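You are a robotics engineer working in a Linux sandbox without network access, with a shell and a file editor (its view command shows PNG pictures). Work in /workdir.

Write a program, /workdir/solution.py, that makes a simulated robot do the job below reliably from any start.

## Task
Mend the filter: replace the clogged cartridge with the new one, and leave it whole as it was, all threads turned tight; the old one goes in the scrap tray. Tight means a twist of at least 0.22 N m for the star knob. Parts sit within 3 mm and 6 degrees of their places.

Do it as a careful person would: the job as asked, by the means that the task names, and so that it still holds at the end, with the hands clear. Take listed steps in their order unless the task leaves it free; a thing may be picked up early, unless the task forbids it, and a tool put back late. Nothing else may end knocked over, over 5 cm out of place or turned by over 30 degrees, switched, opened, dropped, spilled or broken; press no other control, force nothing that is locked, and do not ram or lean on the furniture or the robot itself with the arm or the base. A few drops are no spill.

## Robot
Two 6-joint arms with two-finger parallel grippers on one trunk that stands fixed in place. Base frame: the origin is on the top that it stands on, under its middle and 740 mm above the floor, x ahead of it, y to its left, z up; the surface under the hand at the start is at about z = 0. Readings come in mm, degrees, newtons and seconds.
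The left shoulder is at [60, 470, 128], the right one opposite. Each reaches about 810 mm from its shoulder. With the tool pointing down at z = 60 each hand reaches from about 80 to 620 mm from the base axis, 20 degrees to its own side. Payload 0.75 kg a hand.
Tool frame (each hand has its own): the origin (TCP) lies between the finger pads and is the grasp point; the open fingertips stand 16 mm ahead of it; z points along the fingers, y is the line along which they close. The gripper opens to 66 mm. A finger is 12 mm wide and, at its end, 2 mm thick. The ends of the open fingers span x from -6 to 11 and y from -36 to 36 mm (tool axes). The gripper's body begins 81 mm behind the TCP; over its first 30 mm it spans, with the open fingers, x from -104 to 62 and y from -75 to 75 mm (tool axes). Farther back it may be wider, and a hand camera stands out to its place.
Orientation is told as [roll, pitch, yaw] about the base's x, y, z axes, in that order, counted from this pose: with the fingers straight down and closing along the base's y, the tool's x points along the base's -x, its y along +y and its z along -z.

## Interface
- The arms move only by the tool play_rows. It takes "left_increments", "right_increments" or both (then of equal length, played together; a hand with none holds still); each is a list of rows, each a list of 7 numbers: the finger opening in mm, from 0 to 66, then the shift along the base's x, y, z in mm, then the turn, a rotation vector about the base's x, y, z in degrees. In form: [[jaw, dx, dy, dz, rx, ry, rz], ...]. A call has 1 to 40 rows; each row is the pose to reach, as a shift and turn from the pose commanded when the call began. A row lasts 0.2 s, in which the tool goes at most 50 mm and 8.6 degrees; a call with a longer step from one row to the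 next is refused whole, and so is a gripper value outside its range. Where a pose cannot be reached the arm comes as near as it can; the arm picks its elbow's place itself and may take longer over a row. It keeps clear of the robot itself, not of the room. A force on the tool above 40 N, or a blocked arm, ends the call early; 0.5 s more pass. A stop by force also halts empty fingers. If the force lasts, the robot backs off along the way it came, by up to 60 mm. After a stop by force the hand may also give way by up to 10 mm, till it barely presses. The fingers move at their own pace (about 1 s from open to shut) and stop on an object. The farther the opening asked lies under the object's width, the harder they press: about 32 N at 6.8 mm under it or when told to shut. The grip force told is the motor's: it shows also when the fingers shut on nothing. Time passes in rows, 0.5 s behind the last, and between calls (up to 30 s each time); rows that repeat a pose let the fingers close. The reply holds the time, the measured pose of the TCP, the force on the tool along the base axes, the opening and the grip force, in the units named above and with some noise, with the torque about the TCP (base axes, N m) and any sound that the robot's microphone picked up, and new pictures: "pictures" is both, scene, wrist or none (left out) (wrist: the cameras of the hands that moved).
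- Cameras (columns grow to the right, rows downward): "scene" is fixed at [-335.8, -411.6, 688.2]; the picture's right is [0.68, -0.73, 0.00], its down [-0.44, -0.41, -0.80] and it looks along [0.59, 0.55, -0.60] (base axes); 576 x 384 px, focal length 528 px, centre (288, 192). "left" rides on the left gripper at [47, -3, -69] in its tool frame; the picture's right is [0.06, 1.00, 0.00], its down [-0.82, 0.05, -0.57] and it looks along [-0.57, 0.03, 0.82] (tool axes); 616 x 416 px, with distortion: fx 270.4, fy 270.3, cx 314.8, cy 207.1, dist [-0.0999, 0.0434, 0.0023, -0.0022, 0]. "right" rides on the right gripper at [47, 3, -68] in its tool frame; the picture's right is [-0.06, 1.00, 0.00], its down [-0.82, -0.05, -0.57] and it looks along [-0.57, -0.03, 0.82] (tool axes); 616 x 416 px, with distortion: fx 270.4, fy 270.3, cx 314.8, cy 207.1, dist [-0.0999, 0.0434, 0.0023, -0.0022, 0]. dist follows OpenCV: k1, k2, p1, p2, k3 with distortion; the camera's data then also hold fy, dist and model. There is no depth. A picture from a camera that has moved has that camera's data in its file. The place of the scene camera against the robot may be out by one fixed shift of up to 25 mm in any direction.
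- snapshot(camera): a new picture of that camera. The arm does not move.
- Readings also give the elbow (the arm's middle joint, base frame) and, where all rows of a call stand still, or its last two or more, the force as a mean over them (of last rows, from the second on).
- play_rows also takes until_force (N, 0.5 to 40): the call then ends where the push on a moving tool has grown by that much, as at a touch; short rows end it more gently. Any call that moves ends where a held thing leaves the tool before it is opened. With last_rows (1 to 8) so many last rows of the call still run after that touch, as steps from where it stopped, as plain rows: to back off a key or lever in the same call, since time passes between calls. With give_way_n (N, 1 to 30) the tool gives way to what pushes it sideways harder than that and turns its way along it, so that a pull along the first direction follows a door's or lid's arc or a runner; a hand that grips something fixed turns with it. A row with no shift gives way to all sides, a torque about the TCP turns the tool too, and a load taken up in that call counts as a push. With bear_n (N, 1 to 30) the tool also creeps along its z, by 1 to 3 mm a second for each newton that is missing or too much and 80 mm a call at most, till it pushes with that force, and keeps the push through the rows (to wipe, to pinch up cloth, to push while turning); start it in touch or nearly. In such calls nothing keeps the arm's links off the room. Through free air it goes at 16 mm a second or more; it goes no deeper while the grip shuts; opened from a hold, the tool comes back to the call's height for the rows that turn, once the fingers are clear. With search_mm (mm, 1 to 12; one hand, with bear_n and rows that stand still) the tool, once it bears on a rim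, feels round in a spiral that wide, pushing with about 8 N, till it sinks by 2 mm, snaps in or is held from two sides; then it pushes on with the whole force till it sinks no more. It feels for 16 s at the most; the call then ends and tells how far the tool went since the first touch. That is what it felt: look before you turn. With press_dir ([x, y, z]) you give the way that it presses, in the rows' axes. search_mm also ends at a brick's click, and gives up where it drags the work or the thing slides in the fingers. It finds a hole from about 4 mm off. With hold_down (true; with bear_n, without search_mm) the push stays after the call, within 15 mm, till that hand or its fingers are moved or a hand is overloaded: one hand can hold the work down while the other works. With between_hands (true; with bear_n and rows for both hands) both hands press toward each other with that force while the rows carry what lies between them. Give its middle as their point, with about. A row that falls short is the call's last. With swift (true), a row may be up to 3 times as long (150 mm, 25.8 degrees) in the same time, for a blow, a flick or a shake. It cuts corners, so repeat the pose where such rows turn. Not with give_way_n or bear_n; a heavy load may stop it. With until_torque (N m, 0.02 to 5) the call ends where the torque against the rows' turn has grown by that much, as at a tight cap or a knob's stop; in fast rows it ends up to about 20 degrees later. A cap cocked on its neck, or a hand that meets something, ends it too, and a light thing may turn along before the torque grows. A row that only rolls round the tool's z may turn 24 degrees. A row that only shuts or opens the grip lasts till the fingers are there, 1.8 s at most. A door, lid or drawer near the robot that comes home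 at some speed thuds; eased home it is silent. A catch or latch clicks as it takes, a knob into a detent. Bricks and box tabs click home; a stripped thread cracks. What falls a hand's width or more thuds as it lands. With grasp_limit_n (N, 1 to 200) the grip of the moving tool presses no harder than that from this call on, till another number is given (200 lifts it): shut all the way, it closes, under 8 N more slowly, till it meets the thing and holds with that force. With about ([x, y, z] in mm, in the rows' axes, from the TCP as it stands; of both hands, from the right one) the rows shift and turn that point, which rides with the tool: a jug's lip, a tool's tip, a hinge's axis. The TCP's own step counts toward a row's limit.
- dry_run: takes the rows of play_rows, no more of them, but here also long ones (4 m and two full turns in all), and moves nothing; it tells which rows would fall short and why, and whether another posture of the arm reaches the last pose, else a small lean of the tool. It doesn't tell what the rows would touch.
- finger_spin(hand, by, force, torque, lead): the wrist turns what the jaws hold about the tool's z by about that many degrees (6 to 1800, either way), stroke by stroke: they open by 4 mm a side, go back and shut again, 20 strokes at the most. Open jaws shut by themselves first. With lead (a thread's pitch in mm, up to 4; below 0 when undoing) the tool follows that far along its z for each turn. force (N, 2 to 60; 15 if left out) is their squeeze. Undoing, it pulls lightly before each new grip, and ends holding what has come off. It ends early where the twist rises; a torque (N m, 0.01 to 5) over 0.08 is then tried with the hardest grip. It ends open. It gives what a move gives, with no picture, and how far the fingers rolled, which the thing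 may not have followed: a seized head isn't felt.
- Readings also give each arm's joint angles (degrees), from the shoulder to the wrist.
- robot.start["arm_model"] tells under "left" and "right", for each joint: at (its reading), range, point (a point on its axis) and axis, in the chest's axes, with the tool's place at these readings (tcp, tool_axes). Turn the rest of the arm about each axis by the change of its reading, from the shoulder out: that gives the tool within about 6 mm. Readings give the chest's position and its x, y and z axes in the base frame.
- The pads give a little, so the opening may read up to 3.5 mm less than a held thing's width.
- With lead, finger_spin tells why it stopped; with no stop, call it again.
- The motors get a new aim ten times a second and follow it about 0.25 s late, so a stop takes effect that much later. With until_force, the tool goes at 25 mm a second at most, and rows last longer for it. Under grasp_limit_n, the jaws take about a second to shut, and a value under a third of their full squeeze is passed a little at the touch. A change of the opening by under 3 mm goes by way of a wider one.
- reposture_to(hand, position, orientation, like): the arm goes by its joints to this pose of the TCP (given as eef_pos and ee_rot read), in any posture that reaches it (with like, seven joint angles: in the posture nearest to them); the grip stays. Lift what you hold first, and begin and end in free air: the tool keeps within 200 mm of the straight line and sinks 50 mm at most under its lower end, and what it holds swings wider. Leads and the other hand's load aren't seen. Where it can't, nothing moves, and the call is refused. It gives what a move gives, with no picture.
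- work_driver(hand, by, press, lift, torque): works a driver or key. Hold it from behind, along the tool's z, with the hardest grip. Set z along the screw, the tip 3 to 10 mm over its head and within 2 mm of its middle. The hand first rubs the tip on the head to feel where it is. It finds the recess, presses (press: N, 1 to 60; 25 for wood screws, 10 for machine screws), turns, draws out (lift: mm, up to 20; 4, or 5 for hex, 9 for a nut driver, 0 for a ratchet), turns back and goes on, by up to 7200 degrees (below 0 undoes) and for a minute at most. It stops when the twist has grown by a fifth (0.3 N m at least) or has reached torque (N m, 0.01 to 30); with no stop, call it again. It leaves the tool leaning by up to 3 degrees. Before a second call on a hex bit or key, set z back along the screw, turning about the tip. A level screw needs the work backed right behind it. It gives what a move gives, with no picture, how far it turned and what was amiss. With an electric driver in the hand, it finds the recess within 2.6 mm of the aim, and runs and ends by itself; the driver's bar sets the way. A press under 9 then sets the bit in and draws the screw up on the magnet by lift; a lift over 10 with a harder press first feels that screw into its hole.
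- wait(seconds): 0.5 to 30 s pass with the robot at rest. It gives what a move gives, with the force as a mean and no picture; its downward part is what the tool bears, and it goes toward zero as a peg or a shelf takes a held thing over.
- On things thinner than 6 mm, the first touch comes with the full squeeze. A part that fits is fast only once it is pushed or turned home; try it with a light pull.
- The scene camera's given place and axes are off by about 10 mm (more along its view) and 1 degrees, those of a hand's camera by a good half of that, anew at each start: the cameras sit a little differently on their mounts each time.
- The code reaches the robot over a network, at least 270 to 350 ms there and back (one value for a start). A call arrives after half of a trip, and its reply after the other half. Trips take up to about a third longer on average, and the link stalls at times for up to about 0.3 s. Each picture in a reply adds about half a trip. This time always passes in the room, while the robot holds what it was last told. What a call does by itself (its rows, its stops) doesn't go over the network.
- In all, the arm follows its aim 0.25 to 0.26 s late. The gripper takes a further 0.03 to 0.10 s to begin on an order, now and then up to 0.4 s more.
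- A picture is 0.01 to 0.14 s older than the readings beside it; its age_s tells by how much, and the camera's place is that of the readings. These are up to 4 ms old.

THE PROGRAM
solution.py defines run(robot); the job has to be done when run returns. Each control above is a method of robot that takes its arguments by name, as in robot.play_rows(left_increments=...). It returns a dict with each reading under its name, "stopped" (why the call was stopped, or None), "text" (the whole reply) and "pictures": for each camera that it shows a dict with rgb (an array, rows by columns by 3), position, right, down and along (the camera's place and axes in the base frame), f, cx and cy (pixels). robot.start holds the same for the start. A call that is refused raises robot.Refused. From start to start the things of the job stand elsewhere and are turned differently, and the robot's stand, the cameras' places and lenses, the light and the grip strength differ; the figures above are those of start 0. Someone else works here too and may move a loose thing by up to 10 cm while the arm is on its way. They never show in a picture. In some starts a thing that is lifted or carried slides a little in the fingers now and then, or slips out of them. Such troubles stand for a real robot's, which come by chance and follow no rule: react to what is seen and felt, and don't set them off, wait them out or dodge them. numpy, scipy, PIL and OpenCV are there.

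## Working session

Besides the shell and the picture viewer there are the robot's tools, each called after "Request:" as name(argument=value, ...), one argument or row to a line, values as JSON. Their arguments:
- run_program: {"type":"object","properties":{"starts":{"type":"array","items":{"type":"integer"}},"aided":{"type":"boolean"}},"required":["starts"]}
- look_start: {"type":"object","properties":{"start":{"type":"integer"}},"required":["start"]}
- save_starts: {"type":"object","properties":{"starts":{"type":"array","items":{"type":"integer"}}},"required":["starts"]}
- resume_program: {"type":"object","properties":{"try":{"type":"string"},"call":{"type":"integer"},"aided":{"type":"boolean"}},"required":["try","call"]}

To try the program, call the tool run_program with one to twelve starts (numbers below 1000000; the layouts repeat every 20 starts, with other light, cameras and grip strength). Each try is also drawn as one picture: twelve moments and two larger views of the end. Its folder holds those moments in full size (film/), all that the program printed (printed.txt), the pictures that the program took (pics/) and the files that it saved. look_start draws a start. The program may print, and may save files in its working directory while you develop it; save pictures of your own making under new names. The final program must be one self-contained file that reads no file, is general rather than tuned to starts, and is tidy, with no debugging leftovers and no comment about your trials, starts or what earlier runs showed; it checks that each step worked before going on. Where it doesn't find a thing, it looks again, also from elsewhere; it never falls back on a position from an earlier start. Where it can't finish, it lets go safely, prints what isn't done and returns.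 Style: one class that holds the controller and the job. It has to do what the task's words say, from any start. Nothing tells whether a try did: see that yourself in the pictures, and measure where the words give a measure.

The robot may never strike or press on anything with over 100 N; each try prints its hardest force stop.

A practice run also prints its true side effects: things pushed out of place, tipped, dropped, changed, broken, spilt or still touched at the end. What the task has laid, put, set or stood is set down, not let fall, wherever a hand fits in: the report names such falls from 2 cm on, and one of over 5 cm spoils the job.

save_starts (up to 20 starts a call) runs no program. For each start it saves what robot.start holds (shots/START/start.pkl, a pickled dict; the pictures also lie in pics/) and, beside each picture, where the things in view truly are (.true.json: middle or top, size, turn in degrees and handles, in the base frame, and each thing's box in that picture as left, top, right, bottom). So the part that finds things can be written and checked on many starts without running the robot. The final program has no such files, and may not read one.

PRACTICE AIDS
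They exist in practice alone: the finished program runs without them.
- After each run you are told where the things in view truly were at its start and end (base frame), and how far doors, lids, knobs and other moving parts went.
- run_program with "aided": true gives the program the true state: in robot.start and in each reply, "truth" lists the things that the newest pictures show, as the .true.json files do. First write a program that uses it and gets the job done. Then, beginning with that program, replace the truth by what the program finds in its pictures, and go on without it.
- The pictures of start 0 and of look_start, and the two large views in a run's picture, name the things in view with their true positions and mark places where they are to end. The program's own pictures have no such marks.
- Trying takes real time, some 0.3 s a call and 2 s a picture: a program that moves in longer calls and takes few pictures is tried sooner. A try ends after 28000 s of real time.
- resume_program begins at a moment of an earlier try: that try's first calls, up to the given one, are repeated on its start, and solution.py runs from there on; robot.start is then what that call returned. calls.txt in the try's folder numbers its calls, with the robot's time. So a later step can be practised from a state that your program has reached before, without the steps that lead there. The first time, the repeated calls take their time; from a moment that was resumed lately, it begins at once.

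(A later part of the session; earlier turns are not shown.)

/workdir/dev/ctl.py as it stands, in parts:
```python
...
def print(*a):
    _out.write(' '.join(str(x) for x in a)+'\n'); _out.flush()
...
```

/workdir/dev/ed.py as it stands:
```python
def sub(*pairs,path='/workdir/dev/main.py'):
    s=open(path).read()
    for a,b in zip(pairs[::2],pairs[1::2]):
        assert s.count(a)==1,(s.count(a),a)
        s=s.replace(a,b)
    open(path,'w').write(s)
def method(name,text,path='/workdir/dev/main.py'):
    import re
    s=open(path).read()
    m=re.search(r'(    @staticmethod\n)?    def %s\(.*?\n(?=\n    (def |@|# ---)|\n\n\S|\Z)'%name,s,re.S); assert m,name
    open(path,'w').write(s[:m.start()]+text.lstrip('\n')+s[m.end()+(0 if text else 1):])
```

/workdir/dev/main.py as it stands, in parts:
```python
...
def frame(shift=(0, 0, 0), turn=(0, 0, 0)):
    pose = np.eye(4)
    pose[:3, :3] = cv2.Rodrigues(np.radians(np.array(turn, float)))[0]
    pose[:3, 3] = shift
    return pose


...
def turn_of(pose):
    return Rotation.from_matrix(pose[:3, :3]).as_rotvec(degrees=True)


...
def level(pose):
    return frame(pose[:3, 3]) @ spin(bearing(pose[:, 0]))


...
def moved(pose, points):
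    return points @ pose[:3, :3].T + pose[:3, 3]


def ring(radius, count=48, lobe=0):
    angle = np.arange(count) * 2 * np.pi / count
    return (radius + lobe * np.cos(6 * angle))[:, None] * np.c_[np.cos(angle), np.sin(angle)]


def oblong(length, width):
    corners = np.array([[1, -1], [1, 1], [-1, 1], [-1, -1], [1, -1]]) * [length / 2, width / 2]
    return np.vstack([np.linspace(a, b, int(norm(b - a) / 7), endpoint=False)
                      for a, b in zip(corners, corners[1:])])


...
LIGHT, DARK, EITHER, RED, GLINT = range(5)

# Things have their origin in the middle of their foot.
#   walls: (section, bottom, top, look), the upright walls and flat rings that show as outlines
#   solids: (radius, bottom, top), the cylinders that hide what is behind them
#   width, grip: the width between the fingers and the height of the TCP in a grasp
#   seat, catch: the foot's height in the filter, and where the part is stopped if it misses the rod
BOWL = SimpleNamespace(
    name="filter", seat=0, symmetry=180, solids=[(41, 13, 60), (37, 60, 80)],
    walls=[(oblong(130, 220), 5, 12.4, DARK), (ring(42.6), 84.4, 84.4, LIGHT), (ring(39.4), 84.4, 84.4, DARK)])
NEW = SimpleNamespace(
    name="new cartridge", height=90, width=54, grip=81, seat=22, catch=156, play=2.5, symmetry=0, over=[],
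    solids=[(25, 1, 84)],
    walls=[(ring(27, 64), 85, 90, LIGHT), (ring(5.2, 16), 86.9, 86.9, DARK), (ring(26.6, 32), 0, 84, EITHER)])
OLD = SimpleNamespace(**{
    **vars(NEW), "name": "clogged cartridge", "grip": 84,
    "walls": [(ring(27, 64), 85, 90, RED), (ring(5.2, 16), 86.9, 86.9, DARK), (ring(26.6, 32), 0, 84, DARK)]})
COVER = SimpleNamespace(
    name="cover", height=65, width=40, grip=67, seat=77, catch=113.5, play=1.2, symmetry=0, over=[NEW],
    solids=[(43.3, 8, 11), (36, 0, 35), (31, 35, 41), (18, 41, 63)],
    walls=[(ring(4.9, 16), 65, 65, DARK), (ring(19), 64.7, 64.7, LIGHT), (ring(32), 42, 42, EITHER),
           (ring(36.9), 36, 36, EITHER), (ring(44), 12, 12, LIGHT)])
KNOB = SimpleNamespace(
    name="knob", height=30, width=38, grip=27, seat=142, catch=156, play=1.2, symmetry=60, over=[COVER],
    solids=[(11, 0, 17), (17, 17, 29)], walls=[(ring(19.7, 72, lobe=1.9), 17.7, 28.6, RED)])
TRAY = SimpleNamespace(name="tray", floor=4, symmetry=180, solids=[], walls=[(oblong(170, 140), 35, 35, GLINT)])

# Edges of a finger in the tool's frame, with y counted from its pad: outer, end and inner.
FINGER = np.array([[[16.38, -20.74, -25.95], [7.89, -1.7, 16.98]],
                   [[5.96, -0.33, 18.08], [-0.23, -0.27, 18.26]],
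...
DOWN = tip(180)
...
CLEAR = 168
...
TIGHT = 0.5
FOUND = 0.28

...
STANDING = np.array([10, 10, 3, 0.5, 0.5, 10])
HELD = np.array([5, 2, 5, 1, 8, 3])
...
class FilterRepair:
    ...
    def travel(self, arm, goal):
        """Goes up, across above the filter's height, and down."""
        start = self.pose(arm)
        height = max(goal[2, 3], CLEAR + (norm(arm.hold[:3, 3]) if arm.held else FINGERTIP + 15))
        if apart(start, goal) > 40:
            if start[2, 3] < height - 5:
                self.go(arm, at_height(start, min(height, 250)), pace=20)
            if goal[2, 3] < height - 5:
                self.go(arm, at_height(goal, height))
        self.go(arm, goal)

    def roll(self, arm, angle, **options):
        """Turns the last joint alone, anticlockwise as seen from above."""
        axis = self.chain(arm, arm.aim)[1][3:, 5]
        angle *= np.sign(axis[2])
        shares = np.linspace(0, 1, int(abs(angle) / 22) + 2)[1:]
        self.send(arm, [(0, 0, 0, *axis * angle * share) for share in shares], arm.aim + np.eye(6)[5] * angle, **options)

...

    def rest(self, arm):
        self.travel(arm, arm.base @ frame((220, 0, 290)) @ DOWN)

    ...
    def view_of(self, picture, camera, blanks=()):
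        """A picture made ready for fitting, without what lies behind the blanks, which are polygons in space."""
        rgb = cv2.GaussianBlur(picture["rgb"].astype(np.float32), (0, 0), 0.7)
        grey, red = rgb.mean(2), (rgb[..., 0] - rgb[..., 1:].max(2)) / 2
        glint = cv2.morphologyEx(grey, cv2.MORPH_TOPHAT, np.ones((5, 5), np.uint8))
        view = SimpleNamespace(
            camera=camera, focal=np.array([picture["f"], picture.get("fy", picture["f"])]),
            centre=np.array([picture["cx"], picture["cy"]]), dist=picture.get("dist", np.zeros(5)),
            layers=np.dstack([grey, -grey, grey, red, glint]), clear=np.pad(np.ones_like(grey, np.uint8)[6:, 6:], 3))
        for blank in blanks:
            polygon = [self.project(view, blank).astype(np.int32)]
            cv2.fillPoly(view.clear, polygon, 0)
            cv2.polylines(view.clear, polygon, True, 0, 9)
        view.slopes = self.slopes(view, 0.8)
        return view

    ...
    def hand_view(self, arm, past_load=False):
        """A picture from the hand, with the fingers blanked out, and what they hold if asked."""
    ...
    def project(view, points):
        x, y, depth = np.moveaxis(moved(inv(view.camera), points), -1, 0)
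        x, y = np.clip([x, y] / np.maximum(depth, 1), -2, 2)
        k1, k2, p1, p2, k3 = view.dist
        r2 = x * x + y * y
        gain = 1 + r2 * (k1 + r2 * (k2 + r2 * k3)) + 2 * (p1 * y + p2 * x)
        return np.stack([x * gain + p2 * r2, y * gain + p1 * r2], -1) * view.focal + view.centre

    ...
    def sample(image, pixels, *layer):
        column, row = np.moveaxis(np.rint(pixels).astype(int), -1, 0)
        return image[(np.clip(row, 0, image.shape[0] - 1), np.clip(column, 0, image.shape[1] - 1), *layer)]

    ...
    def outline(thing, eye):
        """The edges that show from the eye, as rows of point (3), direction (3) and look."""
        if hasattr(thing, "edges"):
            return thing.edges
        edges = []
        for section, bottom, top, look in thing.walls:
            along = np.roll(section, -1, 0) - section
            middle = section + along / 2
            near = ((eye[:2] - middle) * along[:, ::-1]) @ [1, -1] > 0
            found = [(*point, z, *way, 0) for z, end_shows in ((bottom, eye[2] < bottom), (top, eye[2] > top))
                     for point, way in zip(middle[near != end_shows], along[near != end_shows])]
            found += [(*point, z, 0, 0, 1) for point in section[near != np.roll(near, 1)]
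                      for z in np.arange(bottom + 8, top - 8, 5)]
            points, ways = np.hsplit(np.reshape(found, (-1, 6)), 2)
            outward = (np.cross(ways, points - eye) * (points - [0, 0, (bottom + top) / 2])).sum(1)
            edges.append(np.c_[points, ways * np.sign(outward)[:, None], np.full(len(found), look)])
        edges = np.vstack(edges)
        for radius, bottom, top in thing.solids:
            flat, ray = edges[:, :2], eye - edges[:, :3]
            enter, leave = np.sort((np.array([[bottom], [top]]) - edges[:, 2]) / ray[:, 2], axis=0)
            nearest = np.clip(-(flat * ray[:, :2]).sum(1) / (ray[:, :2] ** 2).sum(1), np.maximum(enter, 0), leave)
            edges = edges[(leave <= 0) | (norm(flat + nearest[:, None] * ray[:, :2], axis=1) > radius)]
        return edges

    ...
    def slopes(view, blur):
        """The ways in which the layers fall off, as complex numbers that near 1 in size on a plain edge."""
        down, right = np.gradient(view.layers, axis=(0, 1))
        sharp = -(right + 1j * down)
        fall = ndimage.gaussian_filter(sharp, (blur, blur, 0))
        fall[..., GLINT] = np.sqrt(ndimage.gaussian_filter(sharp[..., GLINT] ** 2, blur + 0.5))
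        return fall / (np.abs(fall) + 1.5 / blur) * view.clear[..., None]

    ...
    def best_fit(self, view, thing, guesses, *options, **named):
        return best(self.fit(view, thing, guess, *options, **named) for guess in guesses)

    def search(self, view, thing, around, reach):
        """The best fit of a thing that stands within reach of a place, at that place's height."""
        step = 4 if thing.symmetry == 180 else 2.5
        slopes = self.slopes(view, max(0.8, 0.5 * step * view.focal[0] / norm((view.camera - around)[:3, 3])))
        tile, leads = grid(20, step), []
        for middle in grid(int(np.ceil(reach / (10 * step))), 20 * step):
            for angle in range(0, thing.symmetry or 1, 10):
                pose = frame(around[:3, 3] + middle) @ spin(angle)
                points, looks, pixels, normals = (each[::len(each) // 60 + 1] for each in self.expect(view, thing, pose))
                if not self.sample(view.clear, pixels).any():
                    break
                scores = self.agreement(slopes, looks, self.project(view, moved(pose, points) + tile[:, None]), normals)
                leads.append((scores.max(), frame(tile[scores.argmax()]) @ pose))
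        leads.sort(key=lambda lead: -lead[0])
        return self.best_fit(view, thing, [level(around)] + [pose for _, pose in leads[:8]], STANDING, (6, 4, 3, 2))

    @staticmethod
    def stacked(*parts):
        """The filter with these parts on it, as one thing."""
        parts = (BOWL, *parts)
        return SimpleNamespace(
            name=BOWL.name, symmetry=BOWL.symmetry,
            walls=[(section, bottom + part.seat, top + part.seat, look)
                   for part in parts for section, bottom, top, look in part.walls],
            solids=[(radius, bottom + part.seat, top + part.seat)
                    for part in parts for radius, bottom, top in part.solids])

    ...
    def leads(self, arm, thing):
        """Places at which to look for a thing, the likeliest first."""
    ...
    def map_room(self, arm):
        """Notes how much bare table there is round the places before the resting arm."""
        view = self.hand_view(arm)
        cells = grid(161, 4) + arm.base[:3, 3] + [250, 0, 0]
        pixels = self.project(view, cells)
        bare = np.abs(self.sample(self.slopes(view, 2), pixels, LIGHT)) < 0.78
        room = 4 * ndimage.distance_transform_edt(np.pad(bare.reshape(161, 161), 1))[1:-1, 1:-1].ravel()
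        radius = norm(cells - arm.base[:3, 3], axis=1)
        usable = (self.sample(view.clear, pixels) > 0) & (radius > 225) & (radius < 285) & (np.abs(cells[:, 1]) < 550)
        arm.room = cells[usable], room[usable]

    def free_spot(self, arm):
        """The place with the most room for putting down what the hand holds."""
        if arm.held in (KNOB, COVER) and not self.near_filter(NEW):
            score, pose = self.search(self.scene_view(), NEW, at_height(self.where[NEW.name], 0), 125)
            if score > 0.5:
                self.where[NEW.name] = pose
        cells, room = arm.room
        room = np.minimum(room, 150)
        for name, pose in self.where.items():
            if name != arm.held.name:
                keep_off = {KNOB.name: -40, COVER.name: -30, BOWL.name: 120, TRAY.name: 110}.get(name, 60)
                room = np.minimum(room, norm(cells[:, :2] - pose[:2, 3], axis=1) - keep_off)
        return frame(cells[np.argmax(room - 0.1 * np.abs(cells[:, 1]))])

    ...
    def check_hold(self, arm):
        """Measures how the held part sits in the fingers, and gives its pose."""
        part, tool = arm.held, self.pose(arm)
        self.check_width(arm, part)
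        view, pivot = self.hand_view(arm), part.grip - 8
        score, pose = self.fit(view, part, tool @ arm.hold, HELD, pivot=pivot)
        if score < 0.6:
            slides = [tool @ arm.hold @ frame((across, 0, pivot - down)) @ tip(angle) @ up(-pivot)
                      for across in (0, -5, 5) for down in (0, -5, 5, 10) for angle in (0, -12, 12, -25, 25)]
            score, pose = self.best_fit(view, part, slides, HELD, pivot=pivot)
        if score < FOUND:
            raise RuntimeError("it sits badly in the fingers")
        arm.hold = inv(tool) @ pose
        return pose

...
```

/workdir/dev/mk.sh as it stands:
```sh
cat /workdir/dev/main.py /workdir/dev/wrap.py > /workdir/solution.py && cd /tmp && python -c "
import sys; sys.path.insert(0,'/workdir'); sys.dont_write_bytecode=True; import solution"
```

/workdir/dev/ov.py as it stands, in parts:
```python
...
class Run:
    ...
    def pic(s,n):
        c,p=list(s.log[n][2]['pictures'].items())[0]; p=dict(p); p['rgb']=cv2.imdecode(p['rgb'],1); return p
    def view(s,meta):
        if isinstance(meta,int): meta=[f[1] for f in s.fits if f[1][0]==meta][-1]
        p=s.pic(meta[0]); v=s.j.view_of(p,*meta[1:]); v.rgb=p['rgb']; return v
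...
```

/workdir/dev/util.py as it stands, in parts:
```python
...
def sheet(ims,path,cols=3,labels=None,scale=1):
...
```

View /tmp/a.png

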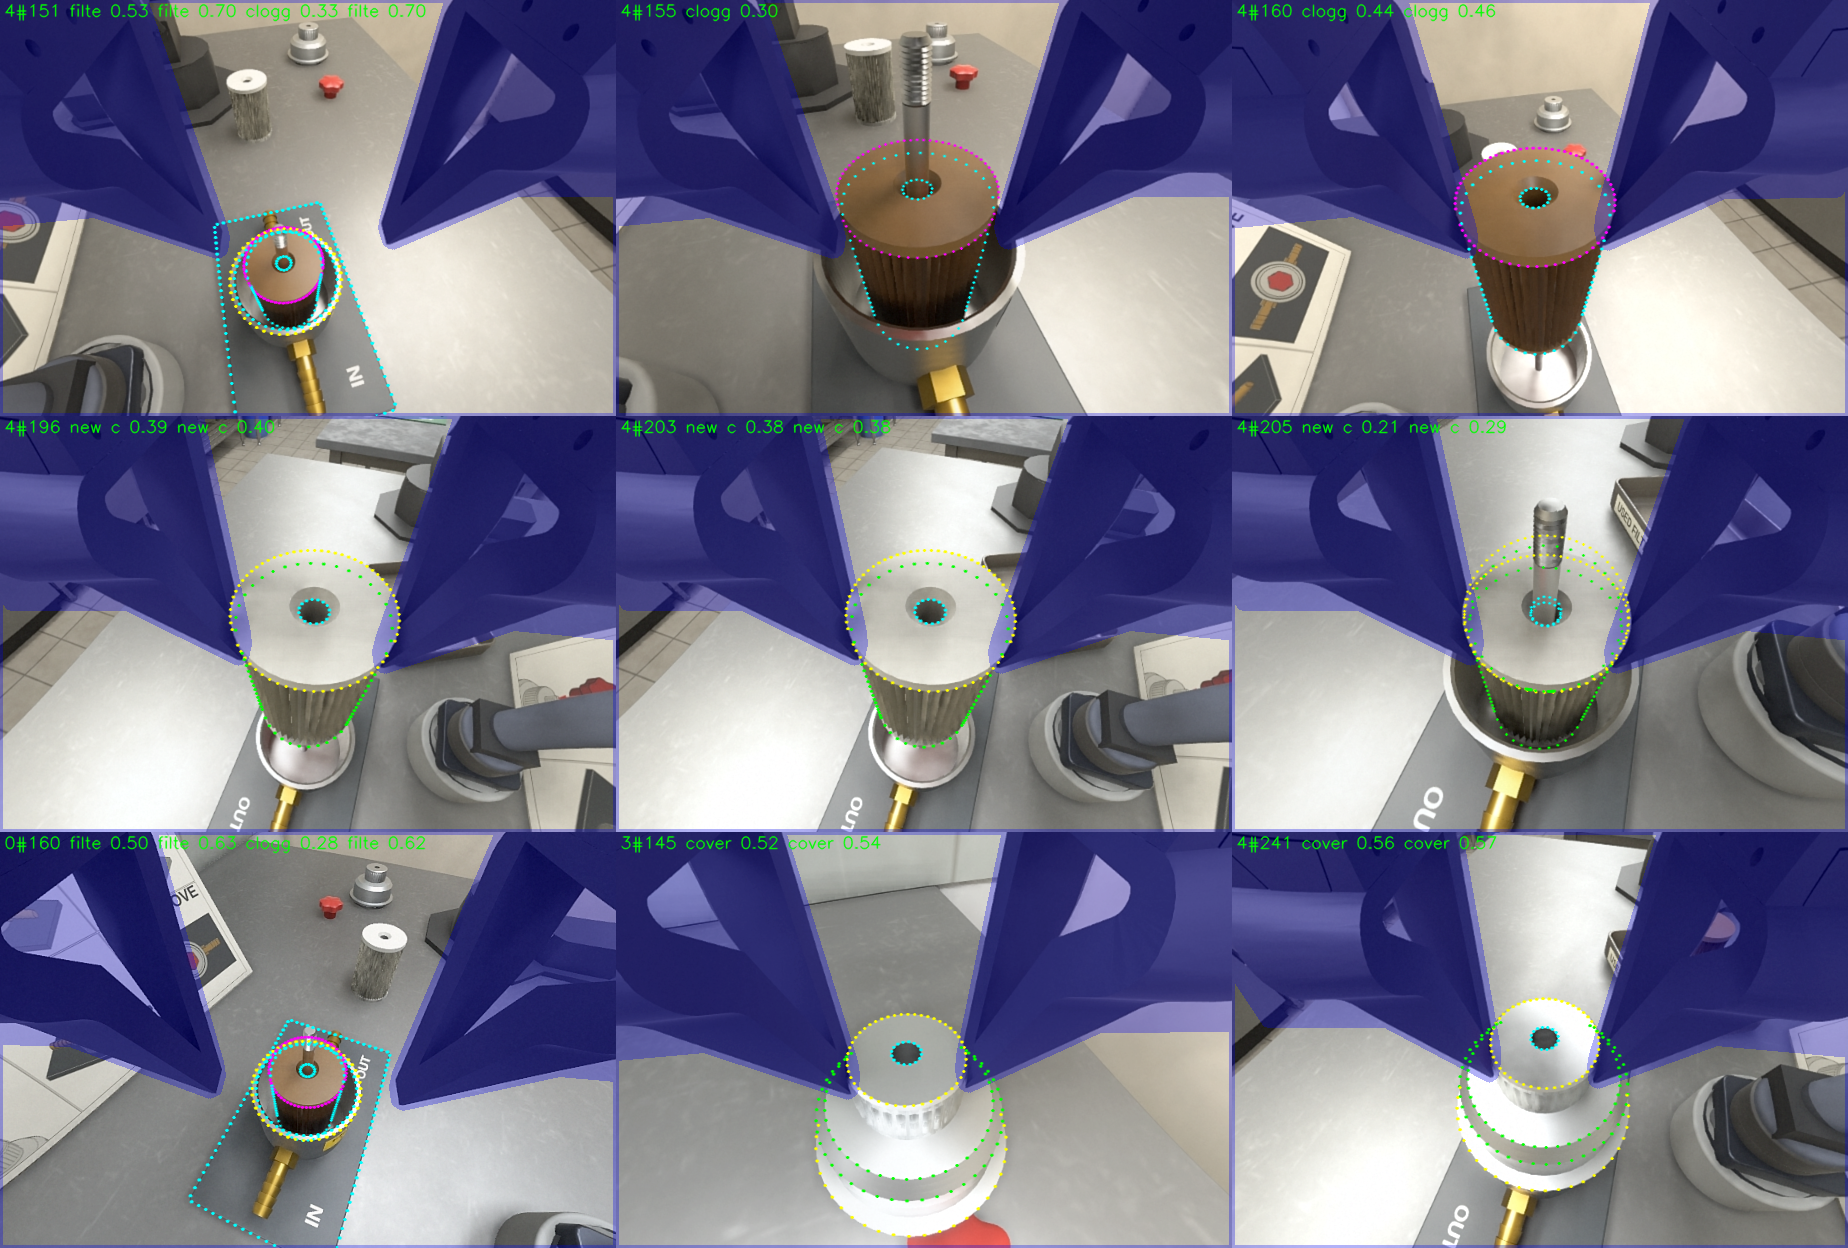

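```bash
cd /workdir/dev; cat > t6.py <<'E'
from ov import *
ims=[]
for run,st in [a.split(':') for a in sys.argv[1:]]:
    R=Run(int(run),st); j=R.j; S=R.states[0][1]; vars(j).update(S)
    lines=[l for l in open(R.d+'/out.txt') if 'map_room' in l]
    for l in lines:
        n=int(l[1:5])+1; a=[a for a in j.arms if a.name in l][0]; j.now=R.log[n-1][2]
        j.robot=SimpleNamespace(snapshot=lambda camera:{'pictures':{camera:R.pic(n)}})
        v=j.hand_view(a); im=R.pic(n)['rgb'].copy(); im[np.abs(j.slopes(v,2)[...,0])>=0.78]=(255,0,0)
        j.map_room(a); c,r=a.room
        for u,x in zip(j.project(v,c),r): cv2.circle(im,tuple(u.round().astype(int)),1,(0,int(min(255,x*1.7)),0),-1)
        ims.append(np.ascontiguousarray(im[::-1,::-1]))
sheet(ims,'/tmp/a.png',3)
E
rm /tmp/a.png; python t6.py 14:3 14:0 14:4
```

```text
(no output)
```

View /tmp/a.png

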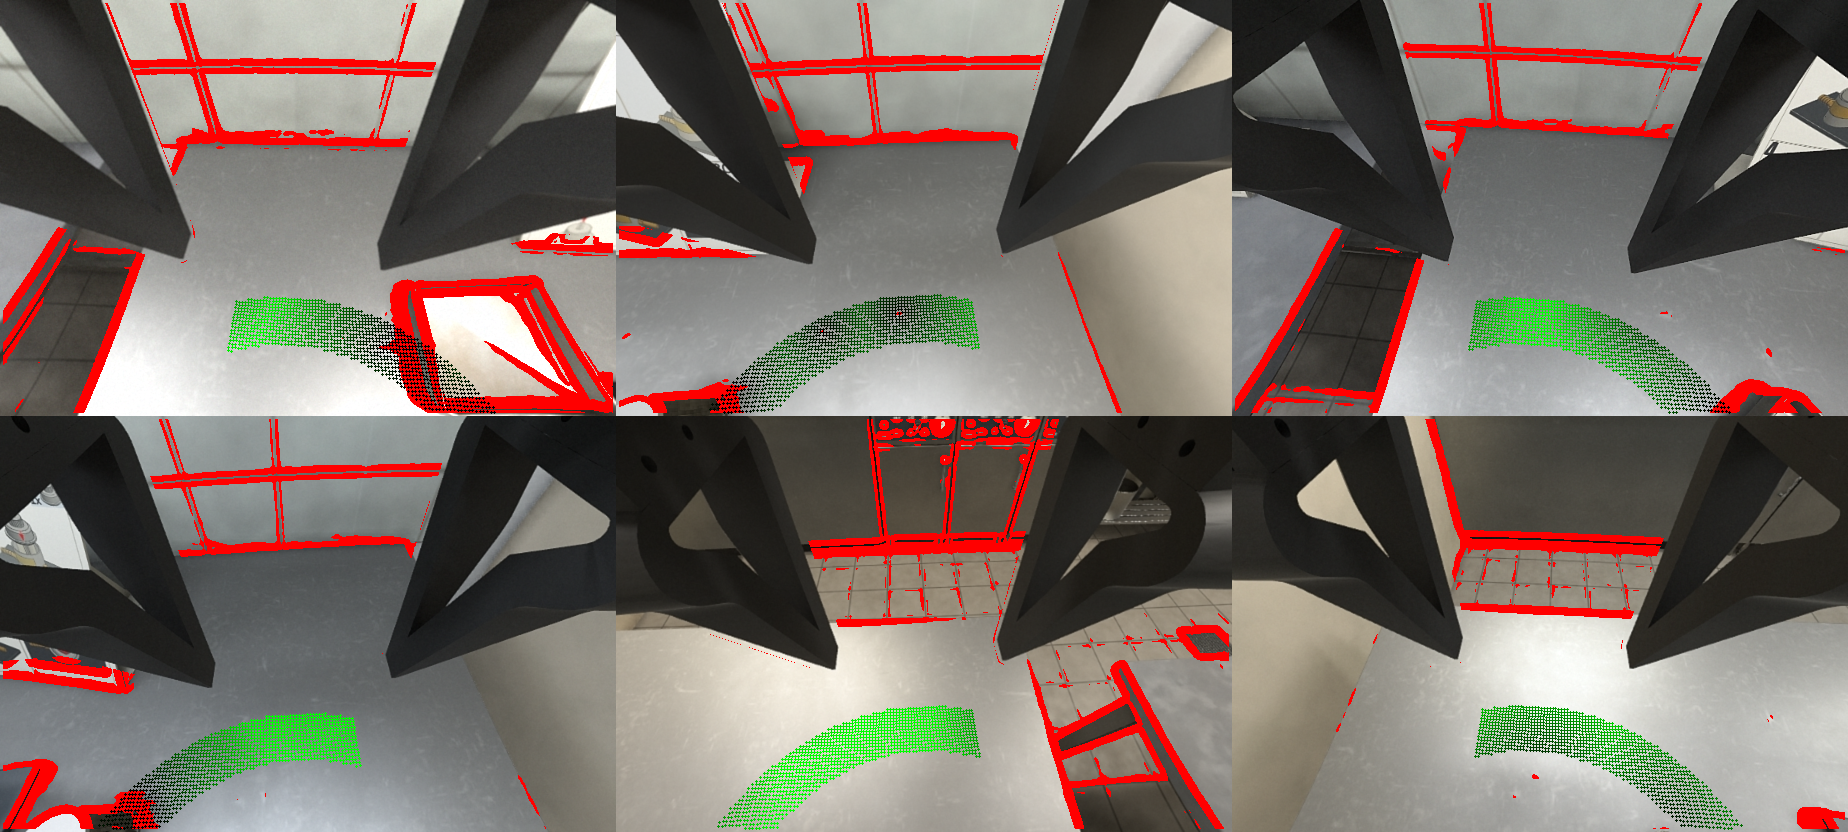

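```bash
cd /workdir/dev; python - <<'E'
from ed import *
s=open('main.py').read()
a=s.index('# Things have their origin'); b=s.index('# Edges of a finger')
s=s[:a]+'''# Things have their origin in the middle of their foot.
#   walls: (section, bottom, top, looks), the upright walls and flat rings that show as outlines;
#       the last of the looks is that of the top edge
#   solids: (radius, bottom, top), the cylinders that hide what is behind them
#   width, grip: the width between the fingers and the height of the TCP in a grasp
#   seat, over: the foot's height in the filter, and the part that lies under it there
#   catch, play: the foot's height when the part misses the rod, and by how much it may miss it
BOWL = SimpleNamespace(
    name="filter", seat=0, symmetry=180, solids=[(41, 13, 60), (37, 60, 80)],
    walls=[(oblong(130, 220), 5, 12.4, [DARK]), (ring(42.6), 84.4, 84.4, [LIGHT]), (ring(39.4), 84.4, 84.4, [DARK])])
NEW = SimpleNamespace(
    name="new cartridge", height=90, width=54, grip=81, seat=22, over=[], catch=156, play=2.5, symmetry=0,
    solids=[(25, 1, 85), (26.8, 85.2, 86.8)],
    walls=[(ring(27, 64), 85, 90, [LIGHT, EITHER]), (ring(8, 16), 90, 90, [EITHER]), (ring(5.2, 12), 86.9, 86.9, [DARK]),
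           (ring(26.6, 32), 0, 85, [EITHER])])
OLD = SimpleNamespace(**{**vars(NEW), "name": "clogged cartridge", "grip": 84})
COVER = SimpleNamespace(
    name="cover", height=65, width=40, grip=67, seat=77, over=[NEW], catch=113.5, play=1.2, symmetry=0,
    solids=[(43.3, 8, 11), (36, 0, 35), (31, 35, 41), (18, 41, 63)],
    walls=[(ring(4.9, 16), 65, 65, [DARK]), (ring(19), 64.7, 64.7, [EITHER]), (ring(32), 42, 42, [EITHER]),
           (ring(36.9), 36, 36, [EITHER]), (ring(44), 12, 12, [LIGHT])])
KNOB = SimpleNamespace(
    name="knob", height=30, width=38, grip=27, seat=142, over=[COVER], catch=156, play=1.2, symmetry=60,
    solids=[(11, 0, 17), (17, 17, 29)], walls=[(ring(19.7, 72, lobe=1.9), 17.7, 28.6, [RED])])
TRAY = SimpleNamespace(name="tray", floor=4, symmetry=180, solids=[], walls=[(oblong(170, 140), 35, 35, [GLINT])])

'''+s[b:]
open('main.py','w').write(s)
sub('''        for section, bottom, top, look in thing.walls:
''','''        for section, bottom, top, looks in thing.walls:
''','''            found = [(*point, z, *way, 0) for z, end_shows in ((bottom, eye[2] < bottom), (top, eye[2] > top))
                     for point, way in zip(middle[near != end_shows], along[near != end_shows])]
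            found += [(*point, z, 0, 0, 1) for point in section[near != np.roll(near, 1)]
                      for z in np.arange(bottom + 8, top - 8, 5)]
            points, ways = np.hsplit(np.reshape(found, (-1, 6)), 2)
''','''            found = [(*point, z, *way, 0, look)
                     for z, look, end_shows in ((bottom, looks[0], eye[2] < bottom), (top, looks[-1], eye[2] > top))
                     for point, way in zip(middle[near != end_shows], along[near != end_shows])]
            found += [(*point, z, 0, 0, 1, looks[0]) for point in section[near != np.roll(near, 1)]
                      for z in np.arange(bottom + 8, top - 8, 5)]
            points, ways, looks = np.hsplit(np.reshape(found, (-1, 7)), [3, 6])
''','np.full(len(found), look)])','looks])',
'''top + part.seat, look)
                   for part in parts for section, bottom, top, look in part.walls],''','''top + part.seat, looks)
                   for part in parts for section, bottom, top, looks in part.walls],''',
'''        return self.best_fit(view, thing, [level(around)] + [pose for _, pose in leads[:8]], STANDING, (6, 4, 3, 2))
''','''        leads = [pose for _, pose in leads if self.right_colour(view, thing, pose)]
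        score, pose = self.best_fit(view, thing, [level(around)] + leads[:8], STANDING, (6, 4, 3, 2))
        return score * self.right_colour(view, thing, pose), pose

    def right_colour(self, view, thing, pose):
        """Tells the cartridges apart: the clogged one is brown."""
        if thing is not NEW and thing is not OLD:
            return True
        cap = self.project(view, moved(pose, np.insert(ring(18, 16), 2, thing.height, axis=1)))
        red, _, blue = np.median(self.sample(view.rgb, cap), axis=0)
        return bool(red > 1.55 * blue) == (thing is OLD)
''','''            camera=camera, focal=''','''            rgb=rgb, camera=camera, focal=''',
'''        bare = np.abs(self.sample(self.slopes(view, 2), pixels, LIGHT)) < 0.78
''','''        edges = np.abs(self.slopes(view, 2)[..., LIGHT]) > 0.75
        bare = self.sample(ndimage.uniform_filter(edges.astype(float), 19), pixels) < 0.3
''','(radius > 225) & (radius < 285) & (np.abs(cells[:, 1]) < 550)','(radius > 200) & (radius < 285) & (np.abs(cells[:, 1]) < 530)',
'''                keep_off = {KNOB.name: -40, COVER.name: -30, BOWL.name: 120, TRAY.name: 110}.get(name, 60)
                room = np.minimum(room, norm(cells[:, :2] - pose[:2, 3], axis=1) - keep_off)''',
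'''                keep_off = {KNOB.name: 45, COVER.name: 45, BOWL.name: 160, TRAY.name: 140}.get(name, 80)
                room = np.minimum(room, 2 * (norm(cells[:, :2] - pose[:2, 3], axis=1) - keep_off))''',
'''            score, pose = self.best_fit(view, part, slides, HELD, pivot=pivot)
''','''            other = self.best_fit(view, part, slides, HELD, pivot=pivot)
            if other[0] > score + 0.06:
                score, pose = other
''','''    def rest(self, arm):
        self.travel(arm, arm.base @ frame((220, 0, 290)) @ DOWN)''','''    def rest(self, arm):
        self.travel(arm, arm.base @ frame((220, 0, 290)) @ DOWN)''',
'''        height = max(goal[2, 3], CLEAR''','''        if norm((goal - start)[:3, 3]) < 4 and norm(turn_of(inv(start) @ goal)) < 2:
            return
        height = max(goal[2, 3], CLEAR''')
E
cat > re.py.tmp <<'E'
E
rm re.py.tmp; cat > replay.py <<'E'
from ov import *
import main
PARTS={p.name:p for p in (NEW,OLD,COVER,KNOB,TRAY)}
names=sys.argv[1].split(',')
for spec in sys.argv[2:]:
    run,st=spec.split(':'); R=Run(int(run),st); j=R.j
    for kind,meta,a,k,r,truth in R.fits:
        nm=getattr(a[0],'name','')
        if nm[:3] not in names: continue
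        v=R.view(meta); sc,p=getattr(j,kind)(v,PARTS[nm],*a[1:],**k); ex=''
        if 'cartr' in nm:
            c=np.median(j.sample(v.rgb,j.project(v, moved(r[1], np.insert(ring(18, 16), 2, 90, axis=1)))),0); ex='r/b %.2f'%(c[0]/c[2])
        print(st,meta[0],kind[:4],nm[:5],'%.2f -> %.2f'%(r[0],sc),(p-r[1])[:3,3],np.degrees((p-r[1])[:2,2]),ex)
E
OMP_NUM_THREADS=1 python replay.py new,clo,cov 14:4 | sed 's/  */ /g' | paste - - | cut -c1-200
```

```text
4 1 sear new c 0.64 -> 0.60 [ 0.9 -1.6 1. ] [-0.1 0.1] r/b 1.06	4 8 sear new c 0.62 -> 0.59 [ 0.4 -0.4 0.1] [-0.1 0. ] r/b 1.04
4 38 sear new c 0.59 -> 0.68 [-0. -0. -0.1] [0. 0.] r/b 1.00	4 40 sear new c 0.70 -> 0.78 [-0. 0. -0.] [ 0. -0.] r/b 1.02
4 105 sear new c 0.68 -> 0.63 [ 0.2 -0.6 0.1] [0. 0.] r/b 1.05	4 121 sear cover 0.78 -> 0.78 [0. 0. 0.] [0. 0.] 
4 123 sear cover 0.71 -> 0.72 [-0. -0. 0.] [0. 0.] 	4 125 sear cover 0.60 -> 0.67 [-0. 0.1 0.1] [-0. -0.1] 
4 128 fit cover 0.59 -> 0.64 [ 0. 0. -0.] [-0. -0.1] 	4 128 best cover 0.59 -> 0.64 [ 0. 0. -0.] [-0. -0.1] 
4 129 sear new c 0.69 -> 0.64 [ 0.2 -1.2 0.6] [0.1 0.1] r/b 1.05	4 133 fit cover 0.58 -> 0.62 [-0. 0. 0.] [ 0. -0.] 
4 133 best cover 0.58 -> 0.63 [-0. 0. 0.] [ 0. -0.] 	4 151 sear clogg 0.33 -> 0.57 [ 0.1 -0.2 0.2] [-0.1 -0. ] r/b 1.66
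4 153 sear clogg 0.37 -> 0.51 [ 0. -0.1 0. ] [-0. -0.] r/b 2.09	4 155 sear clogg 0.30 -> 0.57 [-0. 0. -0.] [ 0. -0.1] r/b 2.19
4 160 fit clogg 0.44 -> 0.62 [ 0. -0.1 0. ] [-0. -0.] r/b 1.90	4 160 best clogg 0.46 -> 0.62 [ 0. -0.1 0.1] [-0. -0.1] r/b 1.90
4 164 fit clogg 0.49 -> 0.64 [-0. -0. 0.1] [ 0. -0.1] r/b 1.88	4 164 best clogg 0.50 -> 0.65 [0. 0.3 0. ] [ 0. -0.2] r/b 1.85
4 179 sear clogg 0.59 -> 0.69 [ 0. 0.3 -0.5] [-0.1 0.2] r/b 1.79	4 184 sear new c 0.07 -> 0.16 [10.5 1.5 -1.8] [-0.2 0.3] r/b 1.05
4 186 sear new c 0.68 -> 0.77 [ 0. -0.1 -0.2] [-0. 0.] r/b 1.01	4 188 sear new c 0.66 -> 0.78 [-0.1 0. 0.2] [-0. 0.1] r/b 1.05
4 191 sear new c 0.54 -> 0.72 [0. 0. 0.] [-0. -0.] r/b 1.07	4 194 fit new c 0.67 -> 0.77 [-0. 0. 0.] [-0. -0.] r/b 1.08
4 196 fit new c 0.39 -> 0.61 [ 0. 0. -0.] [-0. -0.] r/b 1.07	4 196 best new c 0.40 -> 0.61 [ 0. 0. -0.] [-0. -0.] r/b 1.07
4 203 fit new c 0.38 -> 0.60 [-0. 0. 0.] [-0. -0.] r/b 1.07	4 203 best new c 0.38 -> 0.60 [-0. 0. 0.] [-0. -0.] r/b 1.07
4 205 fit new c 0.21 -> 0.44 [ 0.1 -0.6 2.4] [-0.2 0.9] r/b 1.10	4 205 best new c 0.29 -> 0.44 [-7.7 31.8 -4.4] [ 4.8 -20.1] r/b 1.07
4 215 sear new c 0.61 -> 0.67 [ 0. -0. -0.4] [-0. 0.] r/b 1.01	4 218 sear cover 0.23 -> 0.20 [ 2.8 -10.3 1. ] [-0.2 0.2] 
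4 220 sear cover 0.69 -> 0.69 [ 0. 0. -0.] [ 0. -0.] 	4 223 sear cover 0.67 -> 0.70 [-0.3 -0.1 0.8] [-0.1 -0. ] 
4 225 sear cover 0.70 -> 0.74 [-0. -0. -0.] [0. 0.] 	4 229 fit cover 0.48 -> 0.48 [ 0. -0. 0.] [-0. 0.] 
4 229 best cover 0.48 -> 0.48 [ 0. -0.1 0. ] [-0. 0.1] 	4 231 fit cover 0.58 -> 0.63 [ 0. 0. -0.] [-0. -0.1] 
4 231 best cover 0.58 -> 0.63 [ 0. 0. -0.] [-0. -0.] 	4 241 fit cover 0.56 -> 0.63 [ 0. 0. -0.] [-0. -0.1] 
4 241 best cover 0.57 -> 0.64 [-0. 0. -0.1] [-0. -0.1] 	4 243 fit cover 0.52 -> 0.59 [ 0. 0.1 -0. ] [-0. -0.1] 
4 243 best cover 0.52 -> 0.60 [ 0. 0. -0.] [-0. -0.1] 	4 252 sear cover 0.76 -> 0.76 [-0. 0. -0.] [ 0. -0.] 
```

```bash
cd /workdir/dev; sed -i 's/red > 1.55 \* blue/red > 1.38 * blue/; s/^FOUND = 0.28/FOUND = 0.3/' main.py; sh mk.sh
```

```text
(no output)
```

Request:
run_program(
  starts=[0,1,2,5,6,7,8,9,12,14],
  aided=true,
)

```text
start 0: the program ran to its end; ended at 813 s after 414 calls; force stops 0; side effects: none; picture: runs/015_start0/film.png
truly, at the start (base frame, mm): new cartridge middle [225.0, -269.0, 45.0], turned -105.0 degrees; filter cover middle [240.0, -50.0, 110.0], turned -90.0 degrees; star knob middle [240.0, -50.0, 157.0], turned -90.0 degrees; filter scrap top [150.0, 224.0, 4.0], turned -55.0 degrees; oil filter bowl middle [240.0, -50.0, 78.0], turned -90.0 degrees; scrap tray middle [150.0, 224.0, 18.0], turned -55.0 degrees; oil filter leaflet middle [535.0, -46.0, 133.0], turned -102.0 degrees
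truly, at the end (base frame, mm): new cartridge middle [240.0, -51.0, 67.0], turned -90.0 degrees; filter cover middle [239.0, -51.0, 110.0], turned -115.0 degrees; star knob middle [239.0, -51.0, 157.0], turned -123.0 degrees; clogged cartridge middle [149.0, 224.0, 49.0], turned -88.0 degrees; filter scrap top [150.0, 224.0, 4.0], turned -55.0 degrees; scrap tray middle [150.0, 224.0, 18.0], turned -55.0 degrees
Done: take off the knob
Done: take off the cover
Done: put the clogged cartridge in the tray
Done: fit the new cartridge
cover: it is not where it was
Done: refit the cover
Done: tighten the knob
clock 813.3 calls 415 cpu 71

start 1: the program ran to its end; ended at 1011 s after 576 calls; force stops 0; side effects: none; picture: runs/015_start1/film.png
truly, at the start (base frame, mm): new cartridge middle [153.0, -256.0, 45.0], turned 37.0 degrees; filter cover middle [240.0, -50.0, 110.0], turned -90.0 degrees; star knob middle [240.0, -50.0, 157.0], turned -90.0 degrees; filter scrap top [162.0, 208.0, 4.0], turned -54.0 degrees; oil filter bowl middle [240.0, -50.0, 78.0], turned -90.0 degrees; oil filter leaflet middle [503.0, -165.0, 133.0], turned -92.0 degrees; scrap tray middle [162.0, 208.0, 18.0], turned -54.0 degrees
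truly, at the end (base frame, mm): new cartridge middle [247.0, -54.0, 67.0], turned 34.0 degrees; filter cover middle [246.0, -54.0, 110.0], turned -94.0 degrees; star knob middle [246.0, -54.0, 157.0], turned 6.0 degrees; clogged cartridge middle [163.0, 206.0, 49.0], turned -79.0 degrees; filter scrap top [162.0, 208.0, 4.0], turned -54.0 degrees; scrap tray middle [162.0, 208.0, 18.0], turned -54.0 degrees; oil filter leaflet middle [503.0, -165.0, 133.0], turned -92.0 degrees
Done: take off the knob
Done: take off the cover
clogged cartridge: the left arm was stopped: stopped in row 22 (left hand): the held thing left the tool; the commanded pose is now the measured one
Done: put the clogged cartridge in the tray
Done: fit the new cartridge
Done: refit the cover
Done: tighten the knob
clock 1010.5 calls 577 cpu 70

start 2: the program ran to its end; ended at 1046 s after 504 calls; force stops 0; side effects: none; picture: runs/015_start2/film.png
truly, at the start (base frame, mm): new cartridge middle [105.0, -147.0, 45.0], turned -138.0 degrees; filter cover middle [240.0, -50.0, 110.0], turned -90.0 degrees; star knob middle [240.0, -50.0, 157.0], turned -90.0 degrees; filter scrap top [256.0, 180.0, 4.0], turned -85.0 degrees; oil filter bowl middle [240.0, -50.0, 78.0], turned -90.0 degrees; scrap tray middle [256.0, 180.0, 18.0], turned -85.0 degrees; oil filter leaflet middle [540.0, 45.0, 133.0], turned -87.0 degrees
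truly, at the end (base frame, mm): new cartridge middle [242.0, -51.0, 67.0], turned -154.0 degrees; filter cover middle [241.0, -51.0, 110.0], turned -92.0 degrees; star knob middle [241.0, -51.0, 157.0], turned 115.0 degrees; clogged cartridge middle [255.0, 179.0, 49.0], turned -75.0 degrees; filter scrap top [256.0, 180.0, 4.0], turned -85.0 degrees; scrap tray middle [256.0, 180.0, 18.0], turned -85.0 degrees
knob: it does not come off its thread
Done: take off the knob
Done: take off the cover
Done: put the clogged cartridge in the tray
Done: fit the new cartridge
Done: refit the cover
Done: tighten the knob
clock 1045.9 calls 505 cpu 84

start 5: the program ran to its end; ended at 831 s after 404 calls; force stops 0; side effects: none; picture: runs/015_start5/film.png
truly, at the start (base frame, mm): new cartridge middle [234.0, -226.0, 45.0], turned -57.0 degrees; filter cover middle [140.0, -50.0, 110.0], turned -90.0 degrees; star knob middle [140.0, -50.0, 157.0], turned -90.0 degrees; filter scrap top [156.0, 243.0, 4.0], turned -119.0 degrees; oil filter leaflet middle [401.0, -54.0, 133.0], turned -89.0 degrees; oil filter bowl middle [140.0, -50.0, 78.0], turned -90.0 degrees; scrap tray middle [156.0, 243.0, 18.0], turned -119.0 degrees
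truly, at the end (base frame, mm): new cartridge middle [141.0, -50.0, 67.0], turned -32.0 degrees; filter cover middle [140.0, -51.0, 110.0], turned -75.0 degrees; star knob middle [140.0, -50.0, 157.0], turned -98.0 degrees; clogged cartridge middle [157.0, 242.0, 49.0], turned -77.0 degrees; filter scrap top [156.0, 243.0, 4.0], turned -119.0 degrees; scrap tray middle [156.0, 243.0, 18.0], turned -119.0 degrees
Done: take off the knob
Done: take off the cover
Done: put the clogged cartridge in the tray
Done: fit the new cartridge
cover: it is not where it was
Done: refit the cover
Done: tighten the knob
clock 830.6 calls 405 cpu 68

start 6: the program ran to its end; ended at 888 s after 529 calls; force stops 0; side effects: none; picture: runs/015_start6/film.png
truly, at the start (base frame, mm): new cartridge middle [131.0, -239.0, 45.0], turned 119.0 degrees; filter cover middle [240.0, -50.0, 110.0], turned -90.0 degrees; star knob middle [240.0, -50.0, 157.0], turned -90.0 degrees; filter scrap top [263.0, 239.0, 4.0], turned -58.0 degrees; oil filter leaflet middle [453.0, -126.0, 133.0], turned -88.0 degrees; oil filter bowl middle [240.0, -50.0, 78.0], turned -90.0 degrees; scrap tray middle [263.0, 239.0, 18.0], turned -58.0 degrees
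truly, at the end (base frame, mm): new cartridge middle [241.0, -52.0, 67.0], turned 111.0 degrees; filter cover middle [240.0, -53.0, 110.0], turned -97.0 degrees; star knob middle [240.0, -53.0, 157.0], turned -174.0 degrees; clogged cartridge middle [264.0, 238.0, 49.0], turned -66.0 degrees; scrap tray middle [263.0, 239.0, 18.0], turned -58.0 degrees; oil filter leaflet middle [453.0, -126.0, 133.0], turned -88.0 degrees
Done: take off the knob
Done: take off the cover
Done: put the clogged cartridge in the tray
Done: fit the new cartridge
Done: refit the cover
Done: tighten the knob
clock 888.1 calls 530 cpu 67

start 7: the program ran to its end; ended at 803 s after 405 calls; force stops 0; side effects: none; picture: runs/015_start7/film.png
truly, at the start (base frame, mm): new cartridge middle [112.0, -260.0, 45.0], turned 172.0 degrees; filter cover middle [140.0, -50.0, 110.0], turned -90.0 degrees; star knob middle [140.0, -50.0, 157.0], turned -90.0 degrees; filter scrap top [80.0, 237.0, 4.0], turned -84.0 degrees; oil filter leaflet middle [377.0, 8.0, 133.0], turned -72.0 degrees; oil filter bowl middle [140.0, -50.0, 78.0], turned -90.0 degrees
truly, at the end (base frame, mm): new cartridge middle [140.0, -51.0, 67.0], turned 175.0 degrees; filter cover middle [141.0, -50.0, 110.0], turned -86.0 degrees; star knob middle [140.0, -50.0, 157.0], turned -110.0 degrees; clogged cartridge middle [81.0, 238.0, 49.0], turned -94.0 degrees; filter scrap top [80.0, 237.0, 4.0], turned -84.0 degrees; scrap tray middle [80.0, 237.0, 18.0], turned -84.0 degrees
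Done: take off the knob
Done: take off the cover
Done: put the clogged cartridge in the tray
Done: fit the new cartridge
cover: it is not where it was
Done: refit the cover
Done: tighten the knob
clock 802.5 calls 406 cpu 70

start 8: the program ran to its end; ended at 782 s after 394 calls; force stops 0; side effects: none; picture: runs/015_start8/film.png
truly, at the start (base frame, mm): new cartridge middle [164.0, -265.0, 45.0], turned 50.0 degrees; filter cover middle [190.0, 0.0, 110.0], turned -90.0 degrees; star knob middle [190.0, 0.0, 157.0], turned -90.0 degrees; filter scrap top [304.0, 263.0, 4.0], turned -97.0 degrees; oil filter leaflet middle [427.0, -94.0, 133.0], turned -105.0 degrees; oil filter bowl middle [190.0, 0.0, 78.0], turned -90.0 degrees; scrap tray middle [304.0, 263.0, 18.0], turned -97.0 degrees
truly, at the end (base frame, mm): filter cover middle [190.0, -2.0, 110.0], turned -90.0 degrees; star knob middle [190.0, -1.0, 157.0], turned -162.0 degrees; clogged cartridge middle [305.0, 261.0, 49.0], turned -56.0 degrees; filter scrap top [304.0, 263.0, 4.0], turned -97.0 degrees; scrap tray middle [304.0, 263.0, 18.0], turned -97.0 degrees; oil filter leaflet middle [427.0, -94.0, 133.0], turned -105.0 degrees
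Done: take off the knob
Done: take off the cover
Done: put the clogged cartridge in the tray
Done: fit the new cartridge
Done: refit the cover
Done: tighten the knob
clock 782.1 calls 395 cpu 65

start 9: the program ran to its end; ended at 807 s after 396 calls; force stops 0; side effects: none; picture: runs/015_start9/film.png
truly, at the start (base frame, mm): new cartridge middle [164.0, -233.0, 45.0], turned 30.0 degrees; filter cover middle [140.0, -50.0, 110.0], turned -90.0 degrees; star knob middle [140.0, -50.0, 157.0], turned -90.0 degrees; filter scrap top [223.0, 219.0, 4.0], turned -55.0 degrees; oil filter leaflet middle [408.0, -130.0, 133.0], turned -88.0 degrees; oil filter bowl middle [140.0, -50.0, 78.0], turned -90.0 degrees; scrap tray middle [223.0, 219.0, 18.0], turned -55.0 degrees
truly, at the end (base frame, mm): filter cover middle [139.0, -51.0, 110.0], turned -88.0 degrees; star knob middle [140.0, -51.0, 157.0], turned -96.0 degrees; clogged cartridge middle [223.0, 219.0, 49.0], turned -66.0 degrees; filter scrap top [223.0, 219.0, 4.0], turned -55.0 degrees; scrap tray middle [223.0, 219.0, 18.0], turned -55.0 degrees; oil filter leaflet middle [408.0, -130.0, 133.0], turned -88.0 degrees
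Done: take off the knob
Done: take off the cover
Done: put the clogged cartridge in the tray
Done: fit the new cartridge
Done: refit the cover
Done: tighten the knob
clock 807.1 calls 397 cpu 70

start 12: the program ran to its end; ended at 827 s after 407 calls; force stops 0; side effects: none; picture: runs/015_start12/film.png
truly, at the start (base frame, mm): new cartridge middle [215.0, 212.0, 45.0], turned -91.0 degrees; filter cover middle [160.0, 50.0, 110.0], turned 90.0 degrees; star knob middle [160.0, 50.0, 157.0], turned 90.0 degrees; filter scrap top [129.0, -209.0, 4.0], turned 100.0 degrees; oil filter bowl middle [160.0, 50.0, 78.0], turned 90.0 degrees; scrap tray middle [129.0, -209.0, 18.0], turned 100.0 degrees
truly, at the end (base frame, mm): filter cover middle [159.0, 50.0, 110.0], turned 90.0 degrees; star knob middle [160.0, 51.0, 157.0], turned 47.0 degrees; clogged cartridge middle [131.0, -208.0, 49.0], turned 86.0 degrees; filter scrap top [129.0, -209.0, 4.0], turned 100.0 degrees; scrap tray middle [129.0, -209.0, 18.0], turned 100.0 degrees
Done: take off the knob
Done: take off the cover
Done: put the clogged cartridge in the tray
Done: fit the new cartridge
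Done: refit the cover
Done: tighten the knob
clock 826.7 calls 408 cpu 76

start 14: the program ran to its end; ended at 404 s after 177 calls; force stops 0; side effects: none; picture: runs/015_start14/film.png
truly, at the start (base frame, mm): new cartridge middle [263.0, 308.0, 45.0], turned 31.0 degrees; filter cover middle [160.0, 100.0, 110.0], turned 90.0 degrees; star knob middle [160.0, 100.0, 157.0], turned 90.0 degrees; filter scrap top [66.0, -181.0, 4.0], turned 76.0 degrees
truly, at the end (base frame, mm): new cartridge middle [263.0, 308.0, 45.0], turned 31.0 degrees; filter cover middle [342.0, 416.0, 33.0], turned 154.0 degrees; star knob middle [323.0, 504.0, 15.0], turned 157.0 degrees; clogged cartridge middle [160.0, 100.0, 67.0], turned 90.0 degrees; filter scrap top [66.0, -181.0, 4.0], turned 76.0 degrees
Done: take off the knob
Done: take off the cover
Stopped: the tray is not to be found. Not done: put the clogged cartridge in the tray, fit the new cartridge, refit the cover, tighten the knob.
clock 403.8 calls 178 cpu 44
```

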